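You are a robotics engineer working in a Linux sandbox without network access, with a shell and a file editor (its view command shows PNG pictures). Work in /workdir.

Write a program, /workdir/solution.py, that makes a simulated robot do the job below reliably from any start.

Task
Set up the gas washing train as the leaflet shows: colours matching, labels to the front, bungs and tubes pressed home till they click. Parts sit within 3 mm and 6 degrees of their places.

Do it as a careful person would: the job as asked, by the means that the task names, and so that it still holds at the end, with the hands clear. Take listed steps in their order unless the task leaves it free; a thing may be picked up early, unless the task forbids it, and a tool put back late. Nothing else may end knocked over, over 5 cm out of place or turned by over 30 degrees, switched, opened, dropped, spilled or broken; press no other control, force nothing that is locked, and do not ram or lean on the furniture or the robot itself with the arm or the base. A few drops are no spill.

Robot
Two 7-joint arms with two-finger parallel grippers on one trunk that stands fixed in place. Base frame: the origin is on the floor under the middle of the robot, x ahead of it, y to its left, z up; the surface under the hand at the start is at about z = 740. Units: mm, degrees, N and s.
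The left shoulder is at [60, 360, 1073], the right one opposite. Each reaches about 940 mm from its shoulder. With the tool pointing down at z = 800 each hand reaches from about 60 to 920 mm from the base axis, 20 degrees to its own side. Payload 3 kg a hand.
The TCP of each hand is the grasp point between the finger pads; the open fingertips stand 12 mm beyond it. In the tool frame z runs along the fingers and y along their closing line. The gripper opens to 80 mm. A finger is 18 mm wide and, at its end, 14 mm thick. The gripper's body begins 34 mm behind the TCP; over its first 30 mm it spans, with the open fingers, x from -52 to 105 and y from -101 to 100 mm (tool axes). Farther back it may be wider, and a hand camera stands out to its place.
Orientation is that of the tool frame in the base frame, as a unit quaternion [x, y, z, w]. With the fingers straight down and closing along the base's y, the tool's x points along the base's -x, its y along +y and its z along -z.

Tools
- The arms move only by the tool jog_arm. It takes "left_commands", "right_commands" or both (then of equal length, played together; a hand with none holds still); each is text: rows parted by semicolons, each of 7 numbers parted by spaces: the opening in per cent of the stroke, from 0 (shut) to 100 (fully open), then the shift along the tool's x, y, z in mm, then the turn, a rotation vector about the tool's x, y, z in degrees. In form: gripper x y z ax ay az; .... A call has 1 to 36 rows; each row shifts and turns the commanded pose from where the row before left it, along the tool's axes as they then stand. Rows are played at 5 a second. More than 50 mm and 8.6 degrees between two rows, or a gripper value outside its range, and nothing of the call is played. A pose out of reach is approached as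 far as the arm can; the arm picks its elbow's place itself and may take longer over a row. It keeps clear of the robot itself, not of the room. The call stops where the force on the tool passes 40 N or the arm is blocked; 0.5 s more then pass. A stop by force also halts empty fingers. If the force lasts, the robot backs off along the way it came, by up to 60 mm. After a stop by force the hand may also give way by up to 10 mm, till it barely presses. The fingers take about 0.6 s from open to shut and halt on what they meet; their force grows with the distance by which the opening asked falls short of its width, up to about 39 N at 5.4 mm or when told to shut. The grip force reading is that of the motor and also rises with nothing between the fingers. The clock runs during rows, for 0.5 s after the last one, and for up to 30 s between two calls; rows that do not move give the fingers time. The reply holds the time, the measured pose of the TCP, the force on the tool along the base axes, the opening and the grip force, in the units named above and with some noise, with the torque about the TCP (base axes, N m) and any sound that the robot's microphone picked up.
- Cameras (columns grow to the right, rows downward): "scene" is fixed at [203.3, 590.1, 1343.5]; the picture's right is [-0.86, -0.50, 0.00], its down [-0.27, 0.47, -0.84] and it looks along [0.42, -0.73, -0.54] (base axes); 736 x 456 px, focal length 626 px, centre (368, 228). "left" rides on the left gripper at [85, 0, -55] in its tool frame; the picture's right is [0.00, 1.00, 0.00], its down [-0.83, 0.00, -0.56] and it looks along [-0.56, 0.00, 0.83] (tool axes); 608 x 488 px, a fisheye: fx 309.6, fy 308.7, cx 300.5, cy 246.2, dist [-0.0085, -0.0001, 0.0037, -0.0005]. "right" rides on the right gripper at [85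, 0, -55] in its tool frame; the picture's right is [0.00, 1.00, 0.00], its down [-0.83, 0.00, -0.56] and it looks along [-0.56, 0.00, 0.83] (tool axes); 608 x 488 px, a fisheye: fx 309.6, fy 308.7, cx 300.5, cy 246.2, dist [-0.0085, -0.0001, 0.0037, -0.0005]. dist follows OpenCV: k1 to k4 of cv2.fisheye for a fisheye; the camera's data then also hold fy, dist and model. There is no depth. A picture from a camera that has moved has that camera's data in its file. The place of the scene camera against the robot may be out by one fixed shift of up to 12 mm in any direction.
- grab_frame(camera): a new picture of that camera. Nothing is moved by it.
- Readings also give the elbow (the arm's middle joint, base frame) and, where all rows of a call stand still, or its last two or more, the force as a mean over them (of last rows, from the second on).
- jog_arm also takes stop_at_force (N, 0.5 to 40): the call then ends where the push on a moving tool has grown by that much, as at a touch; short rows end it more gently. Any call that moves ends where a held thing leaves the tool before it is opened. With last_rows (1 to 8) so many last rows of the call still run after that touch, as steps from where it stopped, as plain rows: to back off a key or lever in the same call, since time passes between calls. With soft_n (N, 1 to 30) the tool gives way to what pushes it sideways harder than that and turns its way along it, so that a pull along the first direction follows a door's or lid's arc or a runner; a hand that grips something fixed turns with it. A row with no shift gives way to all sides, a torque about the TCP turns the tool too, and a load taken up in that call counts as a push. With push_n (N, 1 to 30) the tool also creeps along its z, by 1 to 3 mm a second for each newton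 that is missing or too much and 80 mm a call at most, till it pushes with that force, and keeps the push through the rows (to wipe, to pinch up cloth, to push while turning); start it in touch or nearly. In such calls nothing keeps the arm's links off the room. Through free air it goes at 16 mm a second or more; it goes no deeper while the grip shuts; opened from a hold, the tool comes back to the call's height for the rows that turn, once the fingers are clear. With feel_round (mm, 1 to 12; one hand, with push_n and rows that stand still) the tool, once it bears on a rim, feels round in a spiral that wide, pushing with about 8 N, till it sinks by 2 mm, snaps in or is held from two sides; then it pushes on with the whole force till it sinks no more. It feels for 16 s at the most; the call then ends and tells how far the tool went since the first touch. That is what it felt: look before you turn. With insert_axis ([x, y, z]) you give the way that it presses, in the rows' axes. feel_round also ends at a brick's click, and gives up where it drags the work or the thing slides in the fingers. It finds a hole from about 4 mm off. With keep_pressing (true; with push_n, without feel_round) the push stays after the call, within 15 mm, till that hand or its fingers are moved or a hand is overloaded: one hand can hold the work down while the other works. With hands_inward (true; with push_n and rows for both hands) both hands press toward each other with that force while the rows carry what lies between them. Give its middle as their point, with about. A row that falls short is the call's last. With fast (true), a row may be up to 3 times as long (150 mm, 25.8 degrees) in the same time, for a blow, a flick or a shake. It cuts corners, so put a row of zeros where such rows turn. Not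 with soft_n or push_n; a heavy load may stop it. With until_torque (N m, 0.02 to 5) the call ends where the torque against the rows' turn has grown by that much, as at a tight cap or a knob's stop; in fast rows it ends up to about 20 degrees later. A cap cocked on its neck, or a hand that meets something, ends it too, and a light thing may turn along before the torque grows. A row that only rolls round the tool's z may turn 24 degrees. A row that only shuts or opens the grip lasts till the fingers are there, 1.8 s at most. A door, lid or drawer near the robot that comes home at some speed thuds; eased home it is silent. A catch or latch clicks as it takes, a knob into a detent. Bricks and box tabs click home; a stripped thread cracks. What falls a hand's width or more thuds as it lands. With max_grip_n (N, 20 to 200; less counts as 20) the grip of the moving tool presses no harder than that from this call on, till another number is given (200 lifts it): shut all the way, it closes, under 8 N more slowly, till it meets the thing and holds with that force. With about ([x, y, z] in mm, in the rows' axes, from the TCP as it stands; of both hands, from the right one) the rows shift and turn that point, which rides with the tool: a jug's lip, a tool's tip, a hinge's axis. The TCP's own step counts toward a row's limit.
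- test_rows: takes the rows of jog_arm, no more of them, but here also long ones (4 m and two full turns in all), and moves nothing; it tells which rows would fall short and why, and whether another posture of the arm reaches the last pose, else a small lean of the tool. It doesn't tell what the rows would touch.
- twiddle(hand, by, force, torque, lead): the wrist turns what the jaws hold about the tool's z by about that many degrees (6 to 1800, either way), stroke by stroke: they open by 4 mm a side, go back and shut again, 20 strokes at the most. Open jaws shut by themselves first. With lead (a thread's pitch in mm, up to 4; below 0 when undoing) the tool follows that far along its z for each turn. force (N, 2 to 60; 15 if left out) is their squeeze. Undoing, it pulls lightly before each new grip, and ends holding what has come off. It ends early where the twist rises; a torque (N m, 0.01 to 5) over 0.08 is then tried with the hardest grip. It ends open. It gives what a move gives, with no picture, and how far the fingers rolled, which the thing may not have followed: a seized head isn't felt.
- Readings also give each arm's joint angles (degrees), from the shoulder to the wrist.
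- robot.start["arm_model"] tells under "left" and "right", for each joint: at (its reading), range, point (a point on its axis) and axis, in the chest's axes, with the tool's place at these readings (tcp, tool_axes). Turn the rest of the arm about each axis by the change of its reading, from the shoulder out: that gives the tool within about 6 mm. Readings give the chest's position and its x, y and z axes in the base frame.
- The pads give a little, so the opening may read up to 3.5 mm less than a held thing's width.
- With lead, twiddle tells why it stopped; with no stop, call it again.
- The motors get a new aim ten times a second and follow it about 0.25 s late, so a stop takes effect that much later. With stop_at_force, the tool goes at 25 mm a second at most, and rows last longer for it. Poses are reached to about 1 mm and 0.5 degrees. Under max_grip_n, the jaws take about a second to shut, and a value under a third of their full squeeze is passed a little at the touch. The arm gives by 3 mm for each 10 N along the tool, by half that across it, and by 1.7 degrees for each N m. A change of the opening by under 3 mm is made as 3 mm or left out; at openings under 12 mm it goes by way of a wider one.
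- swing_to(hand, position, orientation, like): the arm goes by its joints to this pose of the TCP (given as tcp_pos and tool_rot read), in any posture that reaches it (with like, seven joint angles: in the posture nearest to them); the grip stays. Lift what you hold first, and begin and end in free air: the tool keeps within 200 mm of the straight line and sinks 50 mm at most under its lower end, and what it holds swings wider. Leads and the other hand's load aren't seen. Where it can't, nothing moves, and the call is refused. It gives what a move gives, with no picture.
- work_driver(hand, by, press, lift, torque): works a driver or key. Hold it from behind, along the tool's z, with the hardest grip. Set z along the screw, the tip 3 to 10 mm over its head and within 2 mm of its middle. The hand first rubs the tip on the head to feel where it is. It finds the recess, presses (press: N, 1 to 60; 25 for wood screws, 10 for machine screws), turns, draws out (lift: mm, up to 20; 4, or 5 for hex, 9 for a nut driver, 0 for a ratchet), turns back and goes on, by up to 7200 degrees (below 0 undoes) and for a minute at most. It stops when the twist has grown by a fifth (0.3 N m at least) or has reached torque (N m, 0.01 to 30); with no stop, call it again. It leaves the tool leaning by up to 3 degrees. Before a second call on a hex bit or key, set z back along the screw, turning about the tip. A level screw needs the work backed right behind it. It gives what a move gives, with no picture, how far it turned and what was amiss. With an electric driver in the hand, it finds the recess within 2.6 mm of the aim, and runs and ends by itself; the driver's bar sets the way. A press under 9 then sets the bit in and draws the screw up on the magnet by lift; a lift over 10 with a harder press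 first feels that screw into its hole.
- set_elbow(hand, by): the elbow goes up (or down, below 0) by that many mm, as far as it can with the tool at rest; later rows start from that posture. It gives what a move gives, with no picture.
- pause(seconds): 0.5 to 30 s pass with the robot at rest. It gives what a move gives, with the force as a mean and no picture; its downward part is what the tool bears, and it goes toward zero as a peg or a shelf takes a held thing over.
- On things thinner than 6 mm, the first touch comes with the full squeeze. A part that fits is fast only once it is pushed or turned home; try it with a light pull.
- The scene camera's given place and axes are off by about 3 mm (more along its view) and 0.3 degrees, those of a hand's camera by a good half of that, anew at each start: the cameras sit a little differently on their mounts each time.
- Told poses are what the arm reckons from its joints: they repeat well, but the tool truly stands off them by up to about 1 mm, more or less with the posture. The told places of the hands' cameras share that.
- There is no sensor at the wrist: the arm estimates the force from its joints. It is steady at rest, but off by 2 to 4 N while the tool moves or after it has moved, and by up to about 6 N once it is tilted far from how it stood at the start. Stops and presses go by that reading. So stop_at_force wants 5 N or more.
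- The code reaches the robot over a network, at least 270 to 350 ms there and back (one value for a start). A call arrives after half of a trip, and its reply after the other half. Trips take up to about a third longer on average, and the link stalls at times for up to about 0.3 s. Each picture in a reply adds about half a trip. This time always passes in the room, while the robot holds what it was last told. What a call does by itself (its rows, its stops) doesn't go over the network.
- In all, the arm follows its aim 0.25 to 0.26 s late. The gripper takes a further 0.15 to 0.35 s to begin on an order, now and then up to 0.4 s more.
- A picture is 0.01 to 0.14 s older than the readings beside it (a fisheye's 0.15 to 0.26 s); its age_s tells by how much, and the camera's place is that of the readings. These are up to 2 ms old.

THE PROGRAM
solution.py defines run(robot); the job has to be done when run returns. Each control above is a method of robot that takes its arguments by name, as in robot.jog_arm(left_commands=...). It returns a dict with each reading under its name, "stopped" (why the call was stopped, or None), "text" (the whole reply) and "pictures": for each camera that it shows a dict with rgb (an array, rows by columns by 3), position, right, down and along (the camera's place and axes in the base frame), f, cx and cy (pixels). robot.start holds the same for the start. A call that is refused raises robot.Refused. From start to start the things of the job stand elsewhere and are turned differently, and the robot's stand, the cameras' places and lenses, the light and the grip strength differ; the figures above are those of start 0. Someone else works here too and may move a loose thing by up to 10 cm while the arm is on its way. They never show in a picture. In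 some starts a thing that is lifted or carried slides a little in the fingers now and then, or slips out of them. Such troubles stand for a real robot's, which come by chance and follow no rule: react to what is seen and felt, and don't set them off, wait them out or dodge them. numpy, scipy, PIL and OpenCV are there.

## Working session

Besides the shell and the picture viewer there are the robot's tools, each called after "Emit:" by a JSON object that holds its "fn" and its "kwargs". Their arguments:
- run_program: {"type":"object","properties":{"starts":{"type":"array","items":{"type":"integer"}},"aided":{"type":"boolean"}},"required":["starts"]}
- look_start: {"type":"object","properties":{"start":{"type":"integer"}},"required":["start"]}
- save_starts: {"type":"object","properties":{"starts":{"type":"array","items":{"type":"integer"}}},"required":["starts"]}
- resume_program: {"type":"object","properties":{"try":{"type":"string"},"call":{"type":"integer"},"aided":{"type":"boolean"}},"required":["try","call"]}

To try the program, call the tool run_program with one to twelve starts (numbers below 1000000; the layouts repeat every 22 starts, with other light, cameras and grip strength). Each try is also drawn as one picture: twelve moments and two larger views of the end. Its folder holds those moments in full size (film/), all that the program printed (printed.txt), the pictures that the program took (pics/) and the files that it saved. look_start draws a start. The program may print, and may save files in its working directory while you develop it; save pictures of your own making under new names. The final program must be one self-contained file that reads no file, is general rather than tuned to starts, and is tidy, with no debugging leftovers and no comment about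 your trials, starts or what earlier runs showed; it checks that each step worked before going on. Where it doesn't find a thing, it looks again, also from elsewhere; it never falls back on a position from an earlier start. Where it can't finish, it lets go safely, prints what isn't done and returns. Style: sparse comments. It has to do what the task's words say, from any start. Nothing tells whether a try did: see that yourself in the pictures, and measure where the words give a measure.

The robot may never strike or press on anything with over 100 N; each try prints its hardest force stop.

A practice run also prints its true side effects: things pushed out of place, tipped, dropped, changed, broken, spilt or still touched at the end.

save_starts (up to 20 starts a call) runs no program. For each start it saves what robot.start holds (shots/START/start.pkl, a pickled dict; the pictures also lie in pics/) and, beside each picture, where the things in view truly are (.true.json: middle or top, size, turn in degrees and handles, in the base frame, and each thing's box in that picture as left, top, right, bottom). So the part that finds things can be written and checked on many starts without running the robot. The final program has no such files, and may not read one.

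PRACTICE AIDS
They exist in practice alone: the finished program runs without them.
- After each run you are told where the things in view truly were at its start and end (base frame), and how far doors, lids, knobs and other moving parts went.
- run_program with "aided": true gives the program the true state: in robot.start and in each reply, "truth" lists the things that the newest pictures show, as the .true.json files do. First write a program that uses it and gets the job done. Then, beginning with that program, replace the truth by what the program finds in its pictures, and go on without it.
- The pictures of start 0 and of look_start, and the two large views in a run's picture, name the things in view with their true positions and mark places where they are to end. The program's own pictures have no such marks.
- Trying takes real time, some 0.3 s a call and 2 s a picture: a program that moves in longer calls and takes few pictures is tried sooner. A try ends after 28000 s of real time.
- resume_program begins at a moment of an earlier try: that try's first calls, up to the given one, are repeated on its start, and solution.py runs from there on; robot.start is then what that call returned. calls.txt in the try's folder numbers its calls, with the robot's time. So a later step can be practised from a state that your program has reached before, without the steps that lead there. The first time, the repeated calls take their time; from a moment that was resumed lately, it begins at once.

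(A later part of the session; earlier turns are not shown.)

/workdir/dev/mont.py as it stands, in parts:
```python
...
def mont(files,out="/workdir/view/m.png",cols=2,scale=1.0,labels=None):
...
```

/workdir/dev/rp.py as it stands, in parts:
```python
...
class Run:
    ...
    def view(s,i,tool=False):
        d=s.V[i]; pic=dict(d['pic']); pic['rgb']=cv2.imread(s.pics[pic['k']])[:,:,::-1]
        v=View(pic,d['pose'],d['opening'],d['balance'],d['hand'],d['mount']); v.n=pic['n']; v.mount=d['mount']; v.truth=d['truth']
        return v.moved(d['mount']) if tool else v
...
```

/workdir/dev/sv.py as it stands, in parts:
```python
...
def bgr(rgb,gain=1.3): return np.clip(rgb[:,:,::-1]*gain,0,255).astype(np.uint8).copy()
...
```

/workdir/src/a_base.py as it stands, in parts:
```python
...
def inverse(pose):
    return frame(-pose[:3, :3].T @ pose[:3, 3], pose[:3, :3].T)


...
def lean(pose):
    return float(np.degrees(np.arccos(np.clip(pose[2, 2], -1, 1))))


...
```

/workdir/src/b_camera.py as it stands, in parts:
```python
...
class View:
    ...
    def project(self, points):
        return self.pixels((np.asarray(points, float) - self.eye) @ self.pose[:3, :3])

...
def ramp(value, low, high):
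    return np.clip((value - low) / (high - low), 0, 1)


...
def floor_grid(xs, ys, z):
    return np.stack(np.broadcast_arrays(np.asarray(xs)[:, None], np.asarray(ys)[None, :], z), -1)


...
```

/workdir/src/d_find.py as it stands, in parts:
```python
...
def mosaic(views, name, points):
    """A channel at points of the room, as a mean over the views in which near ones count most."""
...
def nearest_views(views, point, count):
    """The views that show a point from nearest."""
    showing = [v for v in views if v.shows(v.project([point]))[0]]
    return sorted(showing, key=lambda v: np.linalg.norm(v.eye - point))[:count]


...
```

Emit:
{"fn": "run_program", "kwargs": {"starts": [53,54,55,56,57,58], "aided": true}}

```text
start 53: the program ran to its end; ended at 2424 s after 1340 calls; force stops 0; side effects: none; picture: runs/023_start53/film.png
truly, at the start (base frame, mm): generator bottle middle [764.0, -318.0, 782.0], turned -149.0 degrees; wash bottle middle [561.0, 413.0, 782.0], turned 54.0 degrees; trap bottle middle [609.0, 179.0, 782.0], turned 17.0 degrees; red bung middle [774.0, 229.0, 753.0], turned -104.0 degrees; blue bung middle [631.0, -265.0, 753.0], turned -168.0 degrees; yellow bung middle [718.0, -123.0, 753.0], turned 85.0 degrees; blue link tube middle [886.0, 165.0, 805.0], turned -95.0 degrees; yellow link tube middle [869.0, -4.0, 805.0], turned -95.0 degrees; thistle funnel middle [778.0, 100.0, 749.0], turned -13.0 degrees; drying tube middle [893.0, 245.0, 848.0], turned -95.0 degrees; sodium ball middle [699.0, 500.0, 763.0], turned -90.0 degrees; chloride ball middle [761.0, 500.0, 772.0], turned -90.0 degrees; chloride ball middle [699.0, 560.0, 772.0], turned -90.0 degrees; tubing rack middle [879.0, 100.0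, 783.0], turned -95.0 degrees; peg board middle [730.0, 560.0, 751.0], turned -90.0 degrees; sodium ball middle [761.0, 560.0, 763.0], turned -90.0 degrees
truly, at the end (base frame, mm): generator bottle middle [685.0, 151.0, 788.0], turned -90.0 degrees; wash bottle middle [685.0, 61.0, 788.0], turned -90.0 degrees; trap bottle middle [684.0, -38.0, 795.0], turned -90.0 degrees; red bung middle [685.0, 151.0, 831.0], turned -90.0 degrees; blue bung middle [685.0, 61.0, 831.0], turned -90.0 degrees; yellow bung middle [684.0, -49.0, 837.0], turned -89.0 degrees; blue link tube middle [685.0, 100.0, 823.0], turned -90.0 degrees; yellow link tube middle [821.0, 59.0, 793.0], turned -41.0 degrees; thistle funnel middle [685.0, 151.0, 844.0], turned 46.0 degrees; drying tube middle [893.0, 245.0, 848.0], turned -95.0 degrees
the red bottle isn't where it was: looking again.
the yellow bung doesn't go in: looking again.
the yellow link tube doesn't go in: looking again.
the yellow link tube isn't where it was: looking again.
the yellow link tube isn't where it was: looking again.
the yellow link tube isn't where it was: looking again.
the yellow link tube isn't where it was: looking again.
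the yellow link tube isn't where it was: looking again.
the yellow link tube isn't where it was: looking again.
the yellow link tube isn't where it was: looking again.
the yellow link tube isn't where it was: looking again.
the yellow link tube isn't where it was: looking again.
the yellow link tube isn't where it was: looking again.
The yellow link tube isn't in place.
The drying tube isn't in place.

start 54: the program ran to its end; ended at 968 s after 588 calls; force stops 0; side effects: none; picture: runs/023_start54/film.png
truly, at the start (base frame, mm): generator bottle middle [762.0, -320.0, 782.0], turned 74.0 degrees; wash bottle middle [737.0, 243.0, 782.0], turned -130.0 degrees; trap bottle middle [649.0, 301.0, 782.0], turned -71.0 degrees; red bung middle [632.0, 209.0, 753.0], turned -40.0 degrees; blue bung middle [601.0, -287.0, 753.0], turned -38.0 degrees; yellow bung middle [567.0, -190.0, 753.0], turned -78.0 degrees; blue link tube middle [786.0, 34.0, 805.0], turned -99.0 degrees; yellow link tube middle [761.0, -133.0, 805.0], turned -99.0 degrees; thistle funnel middle [660.0, -38.0, 749.0], turned 158.0 degrees; drying tube middle [798.0, 114.0, 848.0], turned -99.0 degrees; chloride ball middle [661.0, 450.0, 772.0], turned -90.0 degrees; sodium ball middle [599.0, 450.0, 763.0], turned -90.0 degrees; thumb nut middle [760.0, 446.0, 755.0], turned 90.0 degrees; tubing rack middle [776.0, -29.0, 783.0], turned -99.0 degrees; chloride ball middle [599.0, 510.0, 772.0], turned -90.0 degrees; sodium ball middle [661.0, 510.0, 763.0], turned -90.0 degrees
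truly, at the end (base frame, mm): generator bottle middle [585.0, 100.0, 788.0], turned -89.0 degrees; wash bottle middle [585.0, 10.0, 788.0], turned -91.0 degrees; trap bottle middle [586.0, -79.0, 788.0], turned -90.0 degrees; red bung middle [585.0, 100.0, 831.0], turned -88.0 degrees; blue bung middle [585.0, 10.0, 831.0], turned -91.0 degrees; yellow bung middle [586.0, -79.0, 831.0], turned -91.0 degrees; blue link tube middle [585.0, 50.0, 823.0], turned -90.0 degrees; yellow link tube middle [585.0, -40.0, 823.0], turned -89.0 degrees; thistle funnel middle [585.0, 100.0, 844.0], turned -14.0 degrees; drying tube middle [585.0, -90.0, 866.0], turned -150.0 degrees; sodium ball middle [599.0, 450.0, 763.0], turned -90.0 degrees; chloride ball middle [599.0, 510.0, 772.0], turned -90.0 degrees; chloride ball middle [661.0, 450.0, 772.0], turned -90.0 degrees; peg board middle [630.0, 510.0, 751.0], turned -90.0 degrees; sodium ball middle [599.0, 570.0, 763.0], turned -90.0 degrees; sodium ball middle [661.0, 510.0, 763.0], turned -90.0 degrees

start 55: the program ran to its end; ended at 2799 s after 1527 calls; force stops 0; side effects: none; picture: runs/023_start55/film.png
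truly, at the start (base frame, mm): generator bottle middle [480.0, -98.0, 782.0], turned 25.0 degrees; wash bottle middle [513.0, 37.0, 782.0], turned -140.0 degrees; trap bottle middle [667.0, -63.0, 782.0], turned 3.0 degrees; red bung middle [726.0, 231.0, 753.0], turned -75.0 degrees; blue bung middle [683.0, -242.0, 753.0], turned 46.0 degrees; yellow bung middle [593.0, -215.0, 753.0], turned -119.0 degrees; blue link tube middle [756.0, 59.0, 805.0], turned -89.0 degrees; yellow link tube middle [759.0, -110.0, 805.0], turned -89.0 degrees; thistle funnel middle [672.0, 110.0, 749.0], turned -42.0 degrees; drying tube middle [755.0, 140.0, 848.0], turned -89.0 degrees; sodium ball middle [599.0, 450.0, 763.0], turned -90.0 degrees; tubing rack middle [757.0, -5.0, 783.0], turned -89.0 degrees; chloride ball middle [661.0, 450.0, 772.0], turned -90.0 degrees; chloride ball middle [599.0, 510.0, 772.0], turned -90.0 degrees
truly, at the end (base frame, mm): generator bottle middle [585.0, 100.0, 788.0], turned -90.0 degrees; wash bottle middle [594.0, 3.0, 798.0], turned -93.0 degrees; trap bottle middle [585.0, -88.0, 795.0], turned -90.0 degrees; red bung middle [585.0, 100.0, 831.0], turned -90.0 degrees; blue bung middle [606.0, -7.0, 839.0], turned -91.0 degrees; yellow bung middle [585.0, -98.0, 836.0], turned -89.0 degrees; blue link tube middle [661.0, -25.0, 745.0], turned -62.0 degrees; yellow link tube middle [856.0, -141.0, 775.0], turned -77.0 degrees; thistle funnel middle [585.0, 100.0, 844.0], turned -15.0 degrees; drying tube middle [754.0, 140.0, 848.0], turned -89.0 degrees; sodium ball middle [599.0, 450.0, 763.0], turned -90.0 degrees; chloride ball middle [599.0, 510.0, 772.0], turned -90.0 degrees; chloride ball middle [661.0, 450.0, 772.0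], turned -90.0 degrees; peg board middle [630.0, 510.0, 751.0], turned -90.0 degrees; sodium ball middle [599.0, 570.0, 763.0], turned -90.0 degrees; sodium ball middle [661.0, 510.0, 763.0], turned -90.0 degrees
the blue link tube doesn't go in: looking again.
the blue link tube isn't where it was: looking again.
the blue link tube isn't where it was: looking again.
the blue link tube isn't where it was: looking again.
the blue link tube isn't where it was: looking again.
the blue link tube isn't where it was: looking again.
the yellow link tube doesn't go in: looking again.
the yellow link tube isn't where it was: looking again.
the yellow link tube isn't where it was: looking again.
the yellow link tube isn't where it was: looking again.
the yellow link tube isn't where it was: looking again.
the yellow link tube isn't where it was: looking again.
the blue link tube isn't where it was: looking again.
the blue link tube isn't where it was: looking again.
the blue link tube isn't where it was: looking again.
the blue link tube isn't where it was: looking again.
the blue link tube isn't where it was: looking again.
the blue link tube isn't where it was: looking again.
the yellow link tube isn't where it was: looking again.
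the yellow link tube isn't where it was: looking again.
the yellow link tube isn't where it was: looking again.
the yellow link tube isn't where it was: looking again.
the yellow link tube isn't where it was: looking again.
the yellow link tube isn't where it was: looking again.
The blue link tube isn't in place.
The yellow link tube isn't in place.
The drying tube isn't in place.

start 56: the program ran to its end; ended at 1200 s after 691 calls; force stops 0; side effects: none; picture: runs/023_start56/film.png
truly, at the start (base frame, mm): generator bottle middle [575.0, -290.0, 782.0], turned -107.0 degrees; wash bottle middle [438.0, 206.0, 782.0], turned 82.0 degrees; trap bottle middle [496.0, 32.0, 782.0], turned 52.0 degrees; red bung middle [626.0, 234.0, 753.0], turned -85.0 degrees; blue bung middle [730.0, -306.0, 753.0], turned 35.0 degrees; yellow bung middle [596.0, -203.0, 753.0], turned -156.0 degrees; blue link tube middle [768.0, 96.0, 805.0], turned -100.0 degrees; yellow link tube middle [737.0, -71.0, 805.0], turned -100.0 degrees; thistle funnel middle [724.0, 210.0, 749.0], turned -9.0 degrees; drying tube middle [782.0, 175.0, 848.0], turned -100.0 degrees; sodium ball middle [599.0, 450.0, 763.0], turned -90.0 degrees; chloride ball middle [661.0, 450.0, 772.0], turned -90.0 degrees; chloride ball middle [599.0, 510.0, 772.0], turned -90.0 degrees; tubing rack middle [756.0, 32.0, 783.0], turned -100.0 degrees; peg board middle [630.0, 510.0, 751.0], turned -90.0 degrees; sodium ball middle [661.0, 510.0, 763.0], turned -90.0 degrees
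truly, at the end (base frame, mm): generator bottle middle [585.0, 100.0, 788.0], turned -90.0 degrees; wash bottle middle [585.0, 11.0, 788.0], turned -90.0 degrees; trap bottle middle [585.0, -80.0, 788.0], turned -91.0 degrees; red bung middle [585.0, 100.0, 831.0], turned -91.0 degrees; blue bung middle [585.0, 11.0, 831.0], turned -90.0 degrees; yellow bung middle [585.0, -80.0, 831.0], turned -92.0 degrees; blue link tube middle [585.0, 50.0, 823.0], turned -89.0 degrees; yellow link tube middle [585.0, -40.0, 823.0], turned -91.0 degrees; thistle funnel middle [585.0, 100.0, 844.0], turned -45.0 degrees; drying tube middle [584.0, -90.0, 866.0], turned -120.0 degrees; sodium ball middle [599.0, 450.0, 763.0], turned -90.0 degrees; chloride ball middle [599.0, 510.0, 772.0], turned -90.0 degrees; chloride ball middle [661.0, 450.0, 772.0], turned -90.0 degrees; peg board middle [630.0, 510.0, 751.0], turned -90.0 degrees; sodium ball middle [599.0, 570.0, 763.0], turned -90.0 degrees; sodium ball middle [661.0, 510.0, 763.0], turned -90.0 degrees
the red bottle isn't where it was: looking again.

start 57: the program ran to its end; ended at 1185 s after 705 calls; force stops 0; side effects: none; picture: runs/023_start57/film.png
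truly, at the start (base frame, mm): generator bottle middle [463.0, -67.0, 782.0], turned 109.0 degrees; wash bottle middle [536.0, 329.0, 782.0], turned 116.0 degrees; trap bottle middle [481.0, 57.0, 782.0], turned 54.0 degrees; red bung middle [714.0, 299.0, 753.0], turned 97.0 degrees; blue bung middle [541.0, -188.0, 753.0], turned -42.0 degrees; yellow bung middle [620.0, -196.0, 753.0], turned -173.0 degrees; blue link tube middle [679.0, 129.0, 805.0], turned -95.0 degrees; yellow link tube middle [664.0, -39.0, 805.0], turned -95.0 degrees; thistle funnel middle [755.0, -156.0, 749.0], turned 157.0 degrees; drying tube middle [686.0, 209.0, 848.0], turned -95.0 degrees; tubing rack middle [673.0, 65.0, 783.0], turned -95.0 degrees
truly, at the end (base frame, mm): generator bottle middle [586.0, 151.0, 788.0], turned -90.0 degrees; wash bottle middle [586.0, 61.0, 788.0], turned -90.0 degrees; trap bottle middle [585.0, -30.0, 788.0], turned -91.0 degrees; red bung middle [586.0, 151.0, 831.0], turned -90.0 degrees; blue bung middle [586.0, 61.0, 831.0], turned -91.0 degrees; yellow bung middle [585.0, -30.0, 831.0], turned -91.0 degrees; blue link tube middle [585.0, 100.0, 823.0], turned -90.0 degrees; yellow link tube middle [585.0, 10.0, 823.0], turned -91.0 degrees; thistle funnel middle [586.0, 151.0, 844.0], turned -29.0 degrees; drying tube middle [585.0, -41.0, 866.0], turned 149.0 degrees; sodium ball middle [599.0, 500.0, 763.0], turned -90.0 degrees; chloride ball middle [599.0, 560.0, 772.0], turned -90.0 degrees; chloride ball middle [661.0, 500.0, 772.0], turned -90.0 degrees
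the yellow bottle isn't where it was: looking again.

start 58: the program ran to its end; ended at 890 s after 515 calls; force stops 0; side effects: none; picture: runs/023_start58/film.png
truly, at the start (base frame, mm): generator bottle middle [496.0, -20.0, 782.0], turned 0.0 degrees; wash bottle middle [437.0, 231.0, 782.0], turned 91.0 degrees; trap bottle middle [466.0, 127.0, 782.0], turned -118.0 degrees; red bung middle [554.0, 288.0, 753.0], turned -62.0 degrees; blue bung middle [561.0, -275.0, 753.0], turned 61.0 degrees; yellow bung middle [551.0, -127.0, 753.0], turned -120.0 degrees; blue link tube middle [748.0, 155.0, 805.0], turned -90.0 degrees; yellow link tube middle [747.0, -14.0, 805.0], turned -90.0 degrees; thistle funnel middle [723.0, -185.0, 749.0], turned -5.0 degrees; drying tube middle [748.0, 236.0, 848.0], turned -90.0 degrees; tubing rack middle [747.0, 91.0, 783.0], turned -90.0 degrees; sodium ball middle [599.0, 500.0, 763.0], turned -90.0 degrees; chloride ball middle [661.0, 500.0, 772.0], turned -90.0 degrees
truly, at the end (base frame, mm): generator bottle middle [586.0, 151.0, 788.0], turned -90.0 degrees; wash bottle middle [585.0, 61.0, 788.0], turned -90.0 degrees; trap bottle middle [470.0, 226.0, 765.0], turned 128.0 degrees; red bung middle [586.0, 151.0, 831.0], turned -90.0 degrees; blue bung middle [585.0, 61.0, 831.0], turned -90.0 degrees; yellow bung middle [551.0, -127.0, 753.0], turned -120.0 degrees; blue link tube middle [586.0, 100.0, 823.0], turned -91.0 degrees; yellow link tube middle [748.0, -14.0, 805.0], turned -91.0 degrees; thistle funnel middle [586.0, 151.0, 844.0], turned -60.0 degrees; drying tube middle [752.0, 235.0, 848.0], turned -91.0 degrees; sodium ball middle [599.0, 500.0, 763.0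], turned -90.0 degrees; chloride ball middle [599.0, 560.0, 772.0], turned -90.0 degrees; chloride ball middle [661.0, 500.0, 772.0], turned -90.0 degrees
the arm fell short: looking again.
the yellow bottle slipped out: looking again.
The yellow bottle isn't in place.
The yellow bung isn't in place.
The yellow link tube isn't in place.
The drying tube isn't in place.
```

```bash
cd /workdir; cat > ov <<'E'
#!/bin/bash
# ./ov RUN... : one line a move
for r in "$@"; do for d in /workdir/runs/$r*; do echo -n "== ${d##*/}"; grep -E "MOVE|TROUBLE|# *[0-9]* *lower|^#[0-9]+ (lower|press)" $d/log.txt | sed -E 's/ tool .*//; s/=== MOVE //; s/ (left|right) / /; s/ tube//; s/thistle //; s/!!! TROUBLE the/!!/' | awk '{ if ($2=="lower") printf(" %.0f", $3); else if ($2=="press") printf(" P%s",substr($3,1,1)); else if ($2=="!!") {printf(" !%s %s %s",$1,$(NF-1),$NF)} else printf("\n%s %s %s %s:",$1,$2,$3,($4~/[0-9]/?"":$4))}' | cut -c1-${W:-110}; echo; done; done
E
chmod +x ov; for s in 53 54 55 56 57 58; do echo "== $s"; grep -E "PECK|MOVE.*(link|funnel|drying).*fit" runs/023_start$s/log.txt | awk '/MOVE/{printf("\n%s %s:",$1,$4); next} {n=NF; printf(" (%.1f,%.1f)%s",$(n-6),$(n-5),($(n-3)=="True"? sprintf("x%.1f",$(n-4)):"OK"))}' | grep '(' | cut -c1-330; done
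```

```text
== 53
#453 blue: (0.6,1.0)OK (0.5,1.3)OK (0.3,2.3)OK (0.9,-1.0)x-2.8 (-0.1,-2.4)OK (0.6,0.6)OK (0.3,1.2)OK (0.2,2.6)OK (-0.1,-1.3)x-3.0 (0.4,-2.3)x-2.6
#605 yellow: (1.3,0.1)OK (0.8,1.7)x-4.2 (0.1,2.3)OK (0.5,-0.7)x-5.2 (0.0,-1.8)x-4.2 (0.5,0.1)x-2.8 (0.8,1.6)OK (0.4,2.3)x-3.3 (0.5,-1.4)x-2.9 (-0.2,-2.5)x-2.7
#919 thistle: (-0.1,0.3)OK (1.1,0.2)OK (2.5,-0.4)x-0.0 (1.7,0.8)x-0.8 (3.5,-0.1)x0.1 (-0.1,-0.5)OK (0.4,-0.7)OK (-0.4,-0.8)OK (-0.0,0.3)OK (0.1,0.8)OK (-0.2,0.4)OK (1.4,0.5)OK (2.3,0.2)x-0.1 (2.9,-0.2)x0.1 (4.5,0.2)x0.1 (-0.7,0.4)OK (0.4,-0.9)OK (-0.2,-0.1)OK (0.6,0.8)OK (0.2,1.2)OK (0.8,0.4)OK (0.7,0.2)OK (2.2,0.4)OK (2.5,-0.4)
== 54
#225 blue: (0.3,0.2)OK (0.3,1.2)x-0.3 (0.3,2.9)x0.9 (-0.1,-1.1)x-0.6 (-0.3,-2.0)x0.8
#331 yellow: (0.1,-0.5)OK (0.2,0.5)OK (-0.4,2.5)x0.4 (0.0,-0.3)OK (0.3,-1.9)OK
#434 thistle: (-0.3,0.1)x-0.1 (0.6,-0.1)x-0.3 (1.8,-0.3)x-0.8 (3.3,-0.2)OK (4.1,-0.6)OK (-1.5,-0.2)x-0.2 (3.8,-1.3)OK (4.0,-1.1)OK (3.8,0.3)OK (4.4,0.7)OK
#516 drying: (0.3,-0.5)OK (0.7,-0.1)OK (1.5,0.2)OK (2.5,0.3)x-3.6 (4.2,0.8)x-0.5 (0.2,-0.6)OK (0.8,-1.9)OK (0.2,-1.3)OK (0.5,0.1)OK (0.9,2.5)x-0.4
== 55
#260 blue: (-0.2,0.1)OK (-0.1,1.8)x-2.9 (-0.0,2.4)x-2.3 (0.4,-0.6)x-3.2 (0.4,-2.5)x-0.6
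#586 yellow: (-1.6,-1.1)OK (-0.2,2.1)x0.2 (-0.0,3.1)x-0.3 (-0.3,-1.8)OK (0.2,-2.1)OK (-0.4,-1.3)x-4.0 (-0.5,1.6)x0.9 (-0.3,2.7)x0.6 (-0.4,-2.4)OK (-0.1,-2.7)OK
#958 thistle: (1.2,-0.6)OK (0.8,-0.7)OK (1.8,-0.3)OK (2.4,-0.1)OK (3.6,-0.3)OK (-1.3,-0.6)x-0.3 (1.5,-1.3)OK (2.2,-0.8)OK (2.5,1.5)OK (2.0,1.9)OK
== 56
#275 blue: (-0.1,0.3)OK (-0.1,1.4)OK (-0.4,2.3)x-1.9 (-0.2,-1.5)OK (-0.2,-2.4)x-1.7 (-0.6,0.1)OK (0.1,0.6)OK (-0.3,1.9)x-1.8 (-0.2,-0.7)OK (0.6,-2.3)x-1.9
#410 yellow: (0.5,0.6)OK (0.1,0.9)OK (0.1,1.9)x-1.0 (0.0,-0.8)OK (0.0,-1.8)OK
#536 thistle: (0.5,0.3)OK (1.0,0.4)OK (1.9,-0.3)OK (2.5,-0.0)OK (3.3,-0.3)x-2.4 (-1.1,-0.2)x-0.1 (1.9,-1.4)x-1.8 (1.7,-0.6)OK (1.6,0.4)OK (1.5,1.2)OK
#619 drying: (0.7,0.3)OK (1.2,-0.4)OK (1.4,0.1)OK (1.9,-0.0)OK (2.6,-0.7)OK (-0.7,-0.7)x-0.7 (2.1,-2.0)OK (1.9,-1.1)OK (1.4,0.7)OK (2.1,1.4)x-0.5
== 57
#276 blue: (-0.1,0.3)OK (0.3,0.8)OK (0.2,2.5)x-3.0 (-0.3,-0.7)x-2.0 (-0.2,-2.1)x-0.2
#381 yellow: (-0.0,-0.2)OK (-0.2,1.1)x-1.1 (0.5,2.6)x-0.1 (-0.2,-0.8)OK (0.1,-2.1)OK (0.4,0.2)x-2.9 (0.1,1.8)x-1.7 (-0.0,2.8)x-1.6 (0.3,-0.7)x-3.2 (-0.4,-1.2)x-1.4 (1.4,0.3)OK (-1.1,-0.3)x-1.2 (1.0,0.8)OK (-1.0,1.6)x-0.5 (1.1,-0.8)OK (-0.9,-0.4)x-1.1 (1.8,0.4)OK (-2.4,-0.1)x0.2
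#546 thistle: (1.1,-0.1)OK (1.3,0.3)OK (2.0,-0.1)OK (2.8,0.4)OK (3.0,0.5)OK (-0.0,0.6)x-0.9 (2.1,-1.4)x-1.7 (2.0,-0.1)OK (2.1,0.8)OK (2.3,1.7)OK
#623 drying: (0.7,0.0)x-2.6 (1.4,-0.0)OK (2.0,0.2)OK (2.7,0.1)OK (2.9,0.4)OK (-0.9,-0.3)x-0.5 (2.1,-1.0)OK (2.4,-0.6)OK (1.8,1.2)OK (1.6,1.9)OK
== 58
#301 blue: (0.6,0.4)OK (0.5,1.6)x-1.4 (0.3,2.3)x-0.1 (0.3,-0.6)x-0.7 (-0.0,-1.8)x0.5 (-0.0,0.7)OK (0.6,1.3)x-1.5 (0.5,2.3)x-0.0 (0.1,-1.1)x-1.0 (0.3,-2.1)x0.7
#433 thistle: (-1.0,0.1)x-0.3 (0.8,0.6)OK (2.0,0.4)OK (3.1,-0.1)OK (3.6,0.6)OK (-1.0,-0.5)x-0.4 (3.3,-1.0)x-1.5 (2.7,-0.4)OK (2.7,1.1)OK (2.9,2.1)OK
```

```bash
cd /workdir && W=150 ./ov 023_start53 023_start55 | grep -vE "isn't|it was|it was" | awk '!/link: *$/' | head -40; grep -E "EXTRA|press" runs/023_start5[4678]/log.txt | grep -A3 -B3 EXTRA | sed -E 's/.*start([0-9]+).log.txt./\1 /; s/link tube//' | awk '{printf("%s%s", $0, (NR%5? " | ":"\n"))}' | cut -c1-260 | head -12
```

```text
== 023_start53
#36 funnel aside : 0
#97 red bottle fit: 13 4 -1
#133 blue bottle aside: 0
#154 blue bottle fit: -0
#183 yellow bottle aside: 0
#201 yellow bottle fit: 13 -1
#233 red bung fit: 1 PT
#267 blue bung fit: 1 PT
#306 yellow bung fit: 11 10 12 12 12 !#372 go in
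#419 yellow bung fit: 1 PT
#453 blue link fit: 34 24 24 24 27 27 23 34 24 24 25 27 27 -1 0 PT -0 PF -0 PF
#600 yellow link fit:
#605 yellow link fit: 33 24 26 26 25 26 25 34 27 26 27 27 27 26 72 74 55 !#719 go in
#919 funnel fit : 71 70 78 77 78 70 70 70 70 71 6 71 71 78 78 78 71 69 71 71 70 7 70 71 71 71 70 77 76 69 71 70 1 PT

== 023_start55
#36 red bottle fit: -1
#63 blue bottle aside: 0
#83 blue bottle fit: 15 0
#112 yellow bottle aside: 0
#135 yellow bottle fit: 14 0
#162 red bung fit: 1 PT
#192 blue bung fit: -0 PT
#228 yellow bung fit: 1 PT
#260 blue link fit: 34 23 27 28 27 29 27 84 68 65 59 !#346 go in
#586 yellow link fit: 35 24 30 30 24 23 24 73 74 35 26 31 31 25 24 24 84 !#695 go in
#937 funnel aside : -0
#958 funnel fit : 70 70 71 71 71 78 71 70 69 70 2 PT

54 #223 press True ['snap'] | 54 #287 press True ['snap'] | 54 #307 press False [] | 54 #310 EXTRA T[585, 50, 823] y-90 l0 | 54 #328 press False []
54 #331 EXTRA T[585, 50, 823] y-90 l0 | 54 #392 press True ['snap'] | 54 #411 press False [] | 54 #414 EXTRA T[585, -40, 823] y-90 l0 | 54 #431 press False []
54 #434 EXTRA T[585, -40, 823] y-90 l0 | 54 #514 press True ['snap'] | 54 #585 press True ['snap'] | 56 #208 press True ['snap'] | --
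56 #273 press True ['snap'] | 56 #367 press True ['snap'] | 56 #387 press False [] | 56 #390 EXTRA T[585, 50, 823] y-89 l0 | 56 #407 press False []
56 #410 EXTRA T[585, 50, 823] y-90 l0 | 56 #470 press True ['snap'] | 56 #489 press False [] | 56 #492 EXTRA T[585, -40, 823] y-90 l0 | 56 #509 press False []
56 #512 EXTRA T[585, -40, 823] y-90 l0 | 56 #617 press True ['snap'] | 56 #688 press True ['snap'] | 57 #207 press True ['snap'] | --
57 #274 press True ['snap'] | 57 #336 press True ['snap'] | 57 #356 press False [] | 57 #359 EXTRA T[585, 100, 823] y-90 l0 | 57 #378 press False []
57 #381 EXTRA T[585, 100, 823] y-90 l0 | 57 #504 press True ['snap'] | 57 #523 press False [] | 57 #526 EXTRA T[586, 10, 823] y-90 l0 | 57 #543 press False []
57 #546 EXTRA T[586, 10, 823] y-90 l0 | 57 #621 press True ['snap'] | 57 #700 press True ['snap'] | 58 #265 press True ['snap'] | 58 #299 press True ['snap']
58 #394 press True ['snap'] | 58 #412 press False [] | 58 #415 EXTRA T[586, 99, 823] y-90 l0 | 58 #430 press False [] | 58 #433 EXTRA T[586, 99, 823] y-90 l0
58 #512 press True ['snap'] | 
```

```bash
cd /workdir && W=150 ./ov 023_start54 023_start56 023_start57 023_start58 | cut -c1-120 | awk '{printf("%s%s",(/==/?"\n":""),$0); printf(" | ")}' | fold -w 4000
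```

```text
== 023_start54 | #36 funnel aside : 0 | #52 red bottle fit: 0 | #80 blue bottle fit: -0 | #107 yellow bottle fit: 0 | #132 red bung fit: 2 PT | #162 blue bung fit: 1 PT | #195 yellow bung fit: 1 PT | #225 blue link fit: 35 22 30 31 29 31 2 2 PT 1 PF 2 PF | #331 yellow link fit: 34 22 23 30 23 22 2 2 PT 1 PF 1 PF | #434 funnel fit : 78 78 77 70 71 78 71 71 71 69 2 PT | #516 drying fit : 23 22 22 26 30 23 22 22 21 30 1 PT |  | 
== 023_start56 | #36 red bottle fit: !#40 it was | #76 red bottle fit: 1 | #101 blue bottle fit: 13 -1 | #133 yellow bottle aside: -0 | #153 yellow bottle fit: 0 | #178 red bung fit: 1 PT | #210 blue bung fit: 1 PT | #243 yellow bung fit: 1 PT | #275 blue link fit: 35 23 22 28 23 28 27 34 23 22 28 23 28 1 1 PT 0 PF 0 PF | #410 yellow link fit: 34 23 22 29 23 23 1 1 PT 0 PF 0 PF | #512 funnel aside : -0 | #536 funnel fit : 71 69 70 71 76 78 76 69 71 71 1 PT | #619 drying fit : 23 22 23 24 22 29 22 22 22 29 1 PT |  | 
== 023_start57 | #36 red bottle fit: 15 1 | #66 blue bottle fit: 17 1 | #95 yellow bottle fit: !#101 it was | #138 yellow bottle fit: 14 -0 | #168 red bung fit: 1 PT | #209 blue bung fit: 1 PT | #244 yellow bung fit: 1 PT | #276 blue link fit: 34 22 23 27 28 30 1 1 PT 0 PF 0 PF | #381 yellow link fit: 35 23 29 30 23 23 27 34 27 28 28 27 29 23 29 21 30 21 29 23 30 1 1 PT 0 PF 0 PF | #546 funnel fit : 70 70 70 69 71 77 76 71 70 70 2 PT | #623 drying fit : 27 22 22 22 22 30 22 22 22 23 1 PT |  | 
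== 023_start58 | #36 red bottle fit: 0 | #60 blue bottle aside: 0 | #82 blue bottle fit: !#104 fell short | #151 blue bottle fit: -0 | #181 yellow bottle fit: !#197 slipped out | #238 red bung fit: 1 PT | #267 blue bung fit: 1 PT | #301 blue link fit: 34 22 29 30 29 30 29 33 22 28 30 29 31 2 2 PT 1 PF 1 PF | #433 funnel fit : 78 71 69 70 70 78 76 71 70 70 1 PT |  | 
```

```bash
cd /workdir && ./lg 023_start58 93 108 140; ./lg 023_start58 191 199 170; ./lg 023_start53 316 345 125 | grep -E "^#|stop=" ; ./lg 023_start56 36 40; ./lg 023_start57 95 101 | grep '#'; ./lg 023_start53 52 62 | grep '#'
```

```text
93 jog l stop=14 p[429.2,-111.0,826.9] w45.5 F[1.1,0.1,-1.9]  
94 jog l  p[446.9,-96.2,846.5] w45.5 F[0.1,-1.8,-1.9]  
95 jog l  p[470.6,-76.6,847.3] w45.5 F[0.2,-1.3,-1.6]  
96 jog l  p[493.0,-57.8,846.9] w45.5 F[-0.2,-0.9,-1.9]  
97 jog l  p[516.2,-37.5,846.1] w45.5 F[0.5,-0.6,-1.0]  
98 swi l  p[516.8,-37.7,846.9] w45.5 F[0.4,-1.0,-1.7]  
99 jog l  p[539.2,-18.4,846.6] w45.5 F[1.3,-1.1,-1.8]  
100 jog l  p[563.3,2.0,847.4] w45.5 F[1.4,-0.4,-2.0]  
101 jog l  p[586.2,21.2,846.9] w45.5 F[0.9,0.0,-1.0]  
102 jog l  p[586.6,21.3,841.2] w45.5 F[-0.2,-1.2,5.0]  
104 jog l  p[586.1,70.4,843.3] w46.0 F[0.8,-16.5,12.1]  
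#104 !!! TROUBLE the arm fell short
105 jog l stop=14 p[585.2,78.3,854.6] w46.0 F[-0.3,-0.2,-1.8]  
106 jog l  p[562.2,50.2,851.2] w46.0 F[1.6,0.2,-2.6]  
107 jog l  p[539.1,22.1,846.4] w46.0 F[1.1,0.1,-2.3]  
108 jog l  p[515.5,-5.8,842.3] w46.0 F[1.8,-0.8,-2.0]  
191 jog r  p[466.3,127.1,822.5] w65.8 F[0.1,2.0,0.2]  
#192 refit yellow bottle 3 [466.4 127.0 740.0 y-118.2 l0.0] 0.72 0.76 T[466,127,782] y-118 l0
193 jog r stop=9 p[466.2,126.8,797.3] w65.8 F[0.8,3.2,0.7]  
194 jog r  p[466.2,126.7,797.5] w49.9 F[-0.2,3.2,0.4]  
195 jog r stop=14 p[466.5,126.8,826.9] w49.9 F[0.4,2.9,-1.0]  
196 jog r  p[471.5,120.3,902.9] w9.9 F[-0.1,2.0,0.2] STOP4 the held thing left the tool; the commanded pose is now the measured one 
197 jog r  p[471.8,120.0,902.5] w0.0 F[-0.3,2.3,0.9]  
#197 !!! TROUBLE the yellow bottle slipped out
198 jog r  p[471.9,120.0,902.5] w9.9 F[0.0,2.4,0.7]  
199 jog r stop=14 p[471.6,120.0,977.3] w9.9 F[0.2,3.2,0.2]  
316 jog r stop=9 p[717.4,-121.8,768.3] w55.0 F[-0.2,-0.1,0.2]  
318 jog r stop=14 p[717.4,-122.1,798.1] w33.9 F[0.4,-1.4,-2.1]  
#329 held yellow bung 2 [-0.1,-0.1,0.4,0.6,-1.5,-1.3] tip [-0.1,-0.2,0.4] 0.95
#329 home yellow bung [685.3 -29.3 844.0 y-89.8 l0.0] vs tray [1.1,-0.0]
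#331 held yellow bung 1 [-0.0,-0.0,-0.2,-0.1,0.9,0.6] tip [0.0,-0.0,-0.2] 0.85
333 jog r stop=7 p[685.5,-28.2,857.5] w37.1 F[-0.3,0.0,-1.0] STOP10 force
#333 lower 10.82 True
334 jog r stop=14 p[685.3,-29.0,873.5] w37.1 F[1.2,0.2,-0.9]  
#338 held yellow bung 2 [-0.1,-0.0,-0.0,-0.4,4.9,1.1] tip [0.1,-0.0,-0.0] 0.70
#338 home yellow bung [685.4 -29.3 844.0 y-89.8 l0.0] vs tray [1.2,0.0]
#340 held yellow bung 1 [-0.1,-0.0,-0.1,-0.3,0.9,-0.3] tip [-0.0,0.0,-0.1] 0.72
343 jog r stop=7 p[686.3,-28.0,856.3] w37.1 F[0.3,-1.4,-0.8] STOP10 force
#343 lower 9.65 True
344 jog r stop=14 p[685.1,-29.2,873.9] w37.1 F[0.5,0.2,-1.4]  
36 jog r  p[440.0,-349.7,1099.4] w79.9 F[2.4,0.7,0.4]  
#36 === MOVE red bottle right fit 0.01 tool [574.4 -290.5 797.0 y162.3 l180.0] to [584.7 100.2 803.0 y-179.8 l180.0] cpu37
37 jog r  p[562.8,-327.0,872.6] w79.9 F[-1.8,-0.6,-2.8]  
39 jog r  p[585.9,-253.9,871.7] w79.9 F[-0.2,-0.6,0.2]  
#40 refit red bottle 2 [573.1 -292.5 740.0 y-107.7 l0.0] 0.01 0.01 T[510,-262,782] y-101 l0
#40 !!! TROUBLE the red bottle isn't where it was
#95 === MOVE yellow bottle right fit 3.24 tool [480.4 56.8 797.0 y-31.3 l180.0] to [585.3 -30.2 803.0 y-179.9 l180.0] cpu35
#101 refit yellow bottle 2 [487.3 57.7 740.0 y59.6 l0.0] 0.02 0.00 T[499,140,782] y46 l0
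#101 !!! TROUBLE the yellow bottle isn't where it was
#54 lower 0.40 True
#56 === MOVE red bottle right fit 5.30 tool [761.8 -313.6 797.0 y121.1 l165.0] to [679.4 150.7 803.0 y-179.8 l165.0] cpu39
#61 refit red bottle 2 [761.7 -319.9 740.0 y-134.6 l0.0] 0.03 0.09 T[714,-290,782] y-145 l0
#61 !!! TROUBLE the red bottle isn't where it was
```

```bash
cd /workdir && cat dev/rp.py dev/sv.py dev/mont.py; ls runs/023_start58/pics | head -3; ls runs/023_start58/pics | wc -l;  grep -n pic runs/023_start58/log.txt | sed -n '1,200p' | awk -F'[: ]' '{printf("%s ",$2)}' | cut -c1-600
```

```text
import sys,pickle,glob; sys.path.insert(0,'/workdir/dev')
from sv import *
class Run:
    def __init__(s,name):
        s.dir=glob.glob(f'/workdir/runs/{name}*')[0]; s.V,s.fits=pickle.load(open(s.dir+'/rec.pkl','rb')); s.pics=sorted((f for f in glob.glob(s.dir+'/pics/*.png') if '/000_' not in f),key=lambda f:int(f.split('/')[-1].split('_')[0])); s.parts={p.name:p for p in parts_list()}
    def view(s,i,tool=False):
        d=s.V[i]; pic=dict(d['pic']); pic['rgb']=cv2.imread(s.pics[pic['k']])[:,:,::-1]
        v=View(pic,d['pose'],d['opening'],d['balance'],d['hand'],d['mount']); v.n=pic['n']; v.mount=d['mount']; v.truth=d['truth']
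        return v.moved(d['mount']) if tool else v
    def of(s,kind,name=''): return [f for f in s.fits if f[0]==kind and name in f[1]]
def over(v,lines,half=110,k=2,gain=1.3,centre=None,reach=2):
    pts=np.concatenate([l[2][0] for l in lines]); px=v.project(pts)
    c=(px.min(0)+px.max(0))/2 if centre is None else np.array(centre)
    im=cv2.warpAffine(bgr(v.rgb*(0.6+0.4*v.free[...,None]),gain),np.array([[k,0,half*k-k*c[0]],[0,k,half*k-k*c[1]]],float),(int(2*half*k),)*2,flags=cv2.INTER_CUBIC)
    for name,floor,o in lines:
        at,nrm,good,seen=find_edges(v,name,o,reach,floor); p0=v.project(o[0]); ok=good&(np.abs(((p0-at)*nrm).sum(1))<0.9)
        for p,g,sn in zip(p0,ok,seen): cv2.circle(im,tuple(((p-c+half)*k*16).astype(int)),16,(0,255,0) if g else (255,0,255) if sn else (90,90,90),-1,cv2.LINE_AA,4)
    return im
import pickle, glob, sys, json
sys.path.insert(0,'/workdir'); sys.path.insert(0,'/workdir/dev')
import numpy as np, cv2
from mont import mont
def survey(layout):
    f=glob.glob(f'/workdir/runs/01[01]_start{22+layout}/survey.pkl')[0]
    return pickle.load(open(f,'rb'))
import os
def src(*names):
    import glob
    g={}
    for f in sorted(glob.glob('/workdir/src/*.py')):
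        exec(compile(open(f).read(),f,'exec'),g)
    return g
G=src(); globals().update({k:v for k,v in G.items() if not k.startswith('__')})
def views(layout):
    st,out,truth=survey(layout)
    for f in glob.glob(f'/workdir/shots/{layout}/pics/*.true.json'):
        for t in json.load(open(f))['things']: truth.setdefault(t['name'],t)
    res=[]
    for h in HANDS:
        pics=[o for o in out if o[0]==h]
        cf=f'/workdir/dev/cache/m{layout}{h}.npy'
        if not os.path.exists(cf): np.save(cf,calibrate_mount([o[1] for o in pics[:3]],pics[0][3]))
        m=np.load(cf)
        p0=frame(st[h+'_tcp_pos'],Rotation.from_quat(st[h+'_tool_rot']).as_matrix())
        tm=inverse(p0)@told_pose(st['pictures'][h])
        bal=white_balance([o[1] for o in pics[:2]])
        res+=[View(o[1],told_pose(o[1])@inverse(tm)@m,o[3],bal,h) for o in pics]
    return res,truth
def bgr(rgb,gain=1.3): return np.clip(rgb[:,:,::-1]*gain,0,255).astype(np.uint8).copy()
def draw(v,lines,centre=None,half=70,k=4,gain=1.3):
    pts=np.concatenate([l[2][0] for l in lines]); px=v.project(pts)
    c=(px.min(0)+px.max(0))/2 if centre is None else centre
    M=np.array([[k,0,half*k-k*c[0]],[0,k,half*k-k*c[1]]],float)
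    im=cv2.warpAffine(bgr(v.rgb,gain),M,(2*half*k,2*half*k),flags=cv2.INTER_CUBIC)
    for p in px: cv2.circle(im,tuple(((p-c+half)*k*16).astype(int)),20,(255,0,255),-1,cv2.LINE_AA,4)
    return im
import sys,cv2,numpy as np
def mont(files,out="/workdir/view/m.png",cols=2,scale=1.0,labels=None):
    ims=[cv2.imread(f) if isinstance(f,str) else f for f in files]
    ims=[cv2.resize(i,None,fx=scale,fy=scale,interpolation=cv2.INTER_CUBIC if scale>1 else cv2.INTER_AREA) for i in ims]
    h=max(i.shape[0] for i in ims); w=max(i.shape[1] for i in ims)
    rows=(len(ims)+cols-1)//cols
    M=np.zeros((rows*h,cols*w,3),np.uint8)
    for k,i in enumerate(ims):
        r,c=divmod(k,cols); M[r*h:r*h+i.shape[0],c*w:c*w+i.shape[1]]=i
        if labels: cv2.putText(M,str(labels[k]),(c*w+4,r*h+18),0,0.6,(0,255,255),2)
    cv2.imwrite(out,M)
if __name__=='__main__':
    mont(sys.argv[4:],sys.argv[1],int(sys.argv[2]),float(sys.argv[3]),[f.split('/')[-1] for f in sys.argv[4:]])
000_left.json
000_left.png
000_right.json
200
4 6 8 10 12 14 16 21 23 25 27 29 31 33 38 40 44 52 54 56 65 67 71 84 86 90 103 119 121 123 125 127 129 131 136 138 140 142 144 146 148 153 155 159 172 174 176 186 188 192 206 208 210 212 214 216 218 223 225 227 229 231 233 235 240 242 246 252 254 256 270 272 276 286 288 290 306 308 312 318 321 323 329 348 351 353 360 415 433 436 438 442 457 460 462 468 482 
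```

```bash
cd /workdir && export OMP_NUM_THREADS=1 OPENBLAS_NUM_THREADS=1 && cat >> dev/rp.py <<'P'
def surveys(r):
    """index lists of the survey views of a run"""
    z=[abs((d['pose']@inverse(d['mount']))[2,3]-990)<3 and lean(d['pose']@inverse(d['mount']))>178 and d['opening']>78 for d in r.V]
    out=[];i=0
    while i+14<=len(z):
        if all(z[i:i+14]): out.append(list(range(i,i+14))); i+=14
        else: i+=1
    return out
def crop(v,p,half=60,k=2.5,gain=1.3):
    c=v.project([p])[0]
    return cv2.warpAffine(bgr(v.rgb,gain),np.array([[k,0,half*k-k*c[0]],[0,k,half*k-k*c[1]]],float),(int(2*half*k),)*2,flags=cv2.INTER_CUBIC)
P
cat > dev/t30.py <<'P'
from rp import *
ims=[]
for name,k,p in (('023_start58',2,(470,226,765)),('022_start51',1,(713,281,765)),('023_start55',-1,(661,-25,745)),('023_start55',-1,(856,-141,775)),):
    r=Run(name); S=surveys(r); vs=[r.view(i) for i in S[k]]
    ims+=[crop(v,np.array(p,float),75,2) for v in nearest_views(vs,np.array(p,float),4)]
mont(ims,cols=4)
P
python3 dev/t30.py
```

```text
(no output)
```

View /workdir/view/m.png

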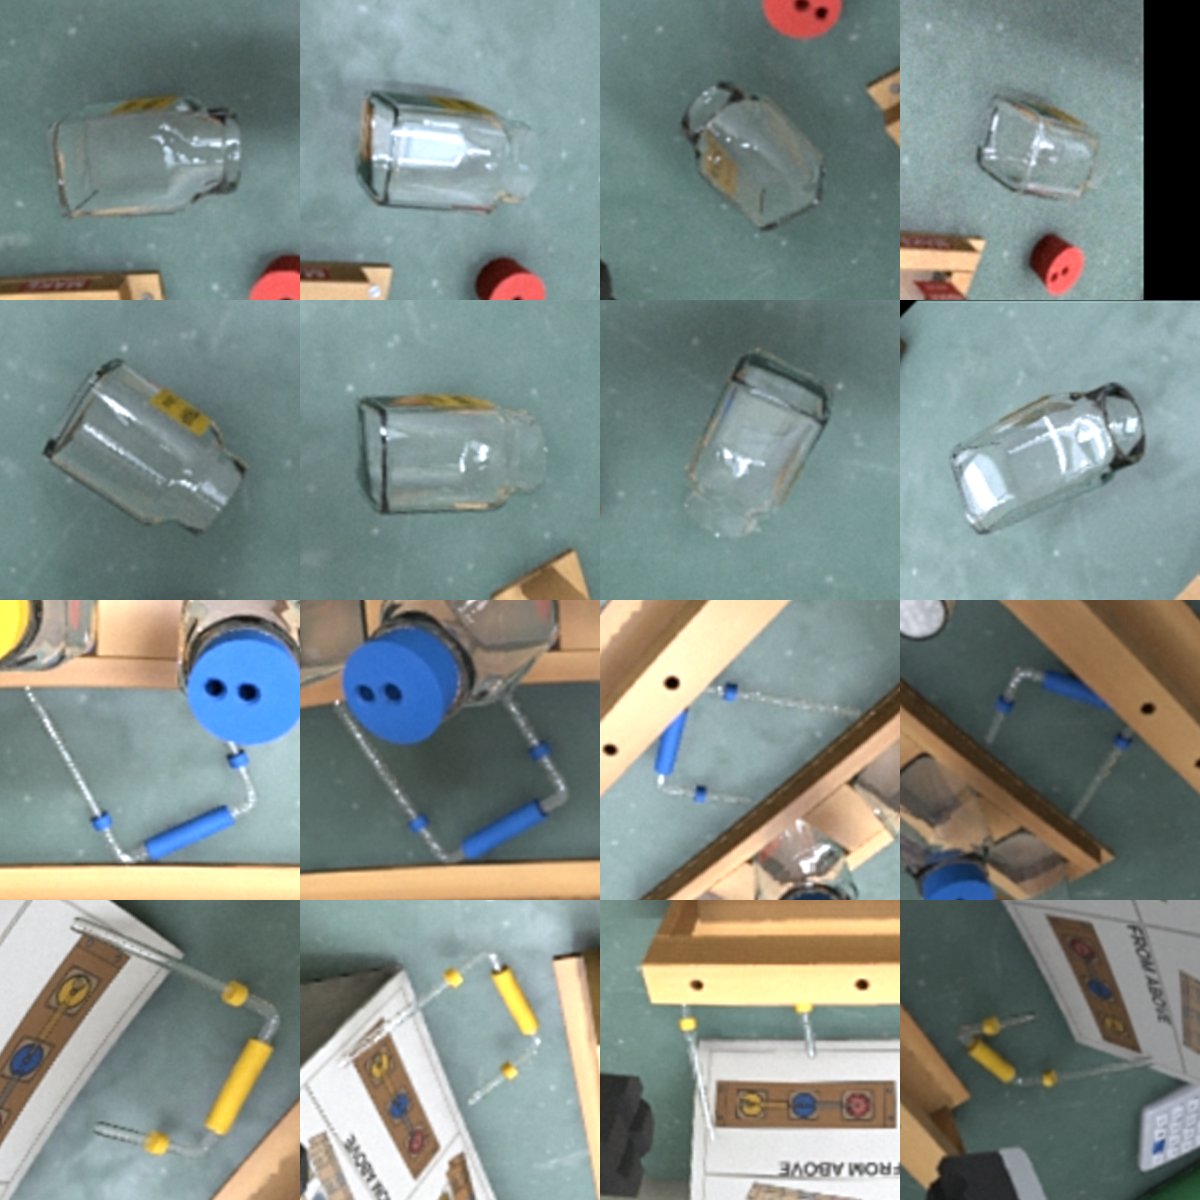

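```bash
cd /workdir && export OMP_NUM_THREADS=1 OPENBLAS_NUM_THREADS=1 && cat > dev/t31.py <<'P'
from rp import *
ims=[]
for name,k,p in (('023_start58',2,(470,226,765)),('022_start51',1,(713,281,765))):
    r=Run(name); S=surveys(r); vs=[r.view(i) for i in S[k]]
    for v in vs:
        L=cv2.GaussianBlur(v['light'],(0,0),0.8); g=np.hypot(cv2.Sobel(L,-1,1,0),cv2.Sobel(L,-1,0,1))/8
        v.channels['busy']=ramp(g,0.015,0.05).astype(np.float32)
        lr=np.log(cv2.GaussianBlur(v.rgb,(0,0),1.5)+6); rr=lr[...,0]-lr[...,1]
        v.channels['grey']=ramp(rr,-0.22,-0.06).astype(np.float32)
    grid=floor_grid(p[0]+np.arange(-150,150,1.5),p[1]+np.arange(-150,150,1.5),765)
    for ch,gn in (('busy',1.5),('dark',3),('grey',1),('yellow',1.5)):
        m=mosaic(vs,ch,grid); ims.append(cv2.cvtColor(np.clip(m*255*gn,0,255).astype(np.uint8),cv2.COLOR_GRAY2BGR))
    print([ (n,t['centre'],t['yaw'],t['tilt']) for v in vs for n,t in v.truth.items() if n=='trap bottle'][:1], {k:v for k,v in [t for v in vs for n,t in v.truth.items() if n=='trap bottle'][0].items() if k not in('box',)})
mont(ims,cols=4,scale=1.3)
P
python3 dev/t31.py
```

```text
[('trap bottle', [470.0, 226.0, 765.0], 128.0, 90)] {'name': 'trap bottle', 'centre': [470.0, 226.0, 765.0], 'size': [50.0, 50.0, 84.0], 'yaw': 128.0, 'tilt': 90, 'foot_top_z': [740.0, 790.0]}
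[('trap bottle', [713.0, 281.0, 765.0], -73.0, 90)] {'name': 'trap bottle', 'centre': [713.0, 281.0, 765.0], 'size': [50.0, 50.0, 84.0], 'yaw': -73.0, 'tilt': 90, 'foot_top_z': [740.0, 790.0]}
```

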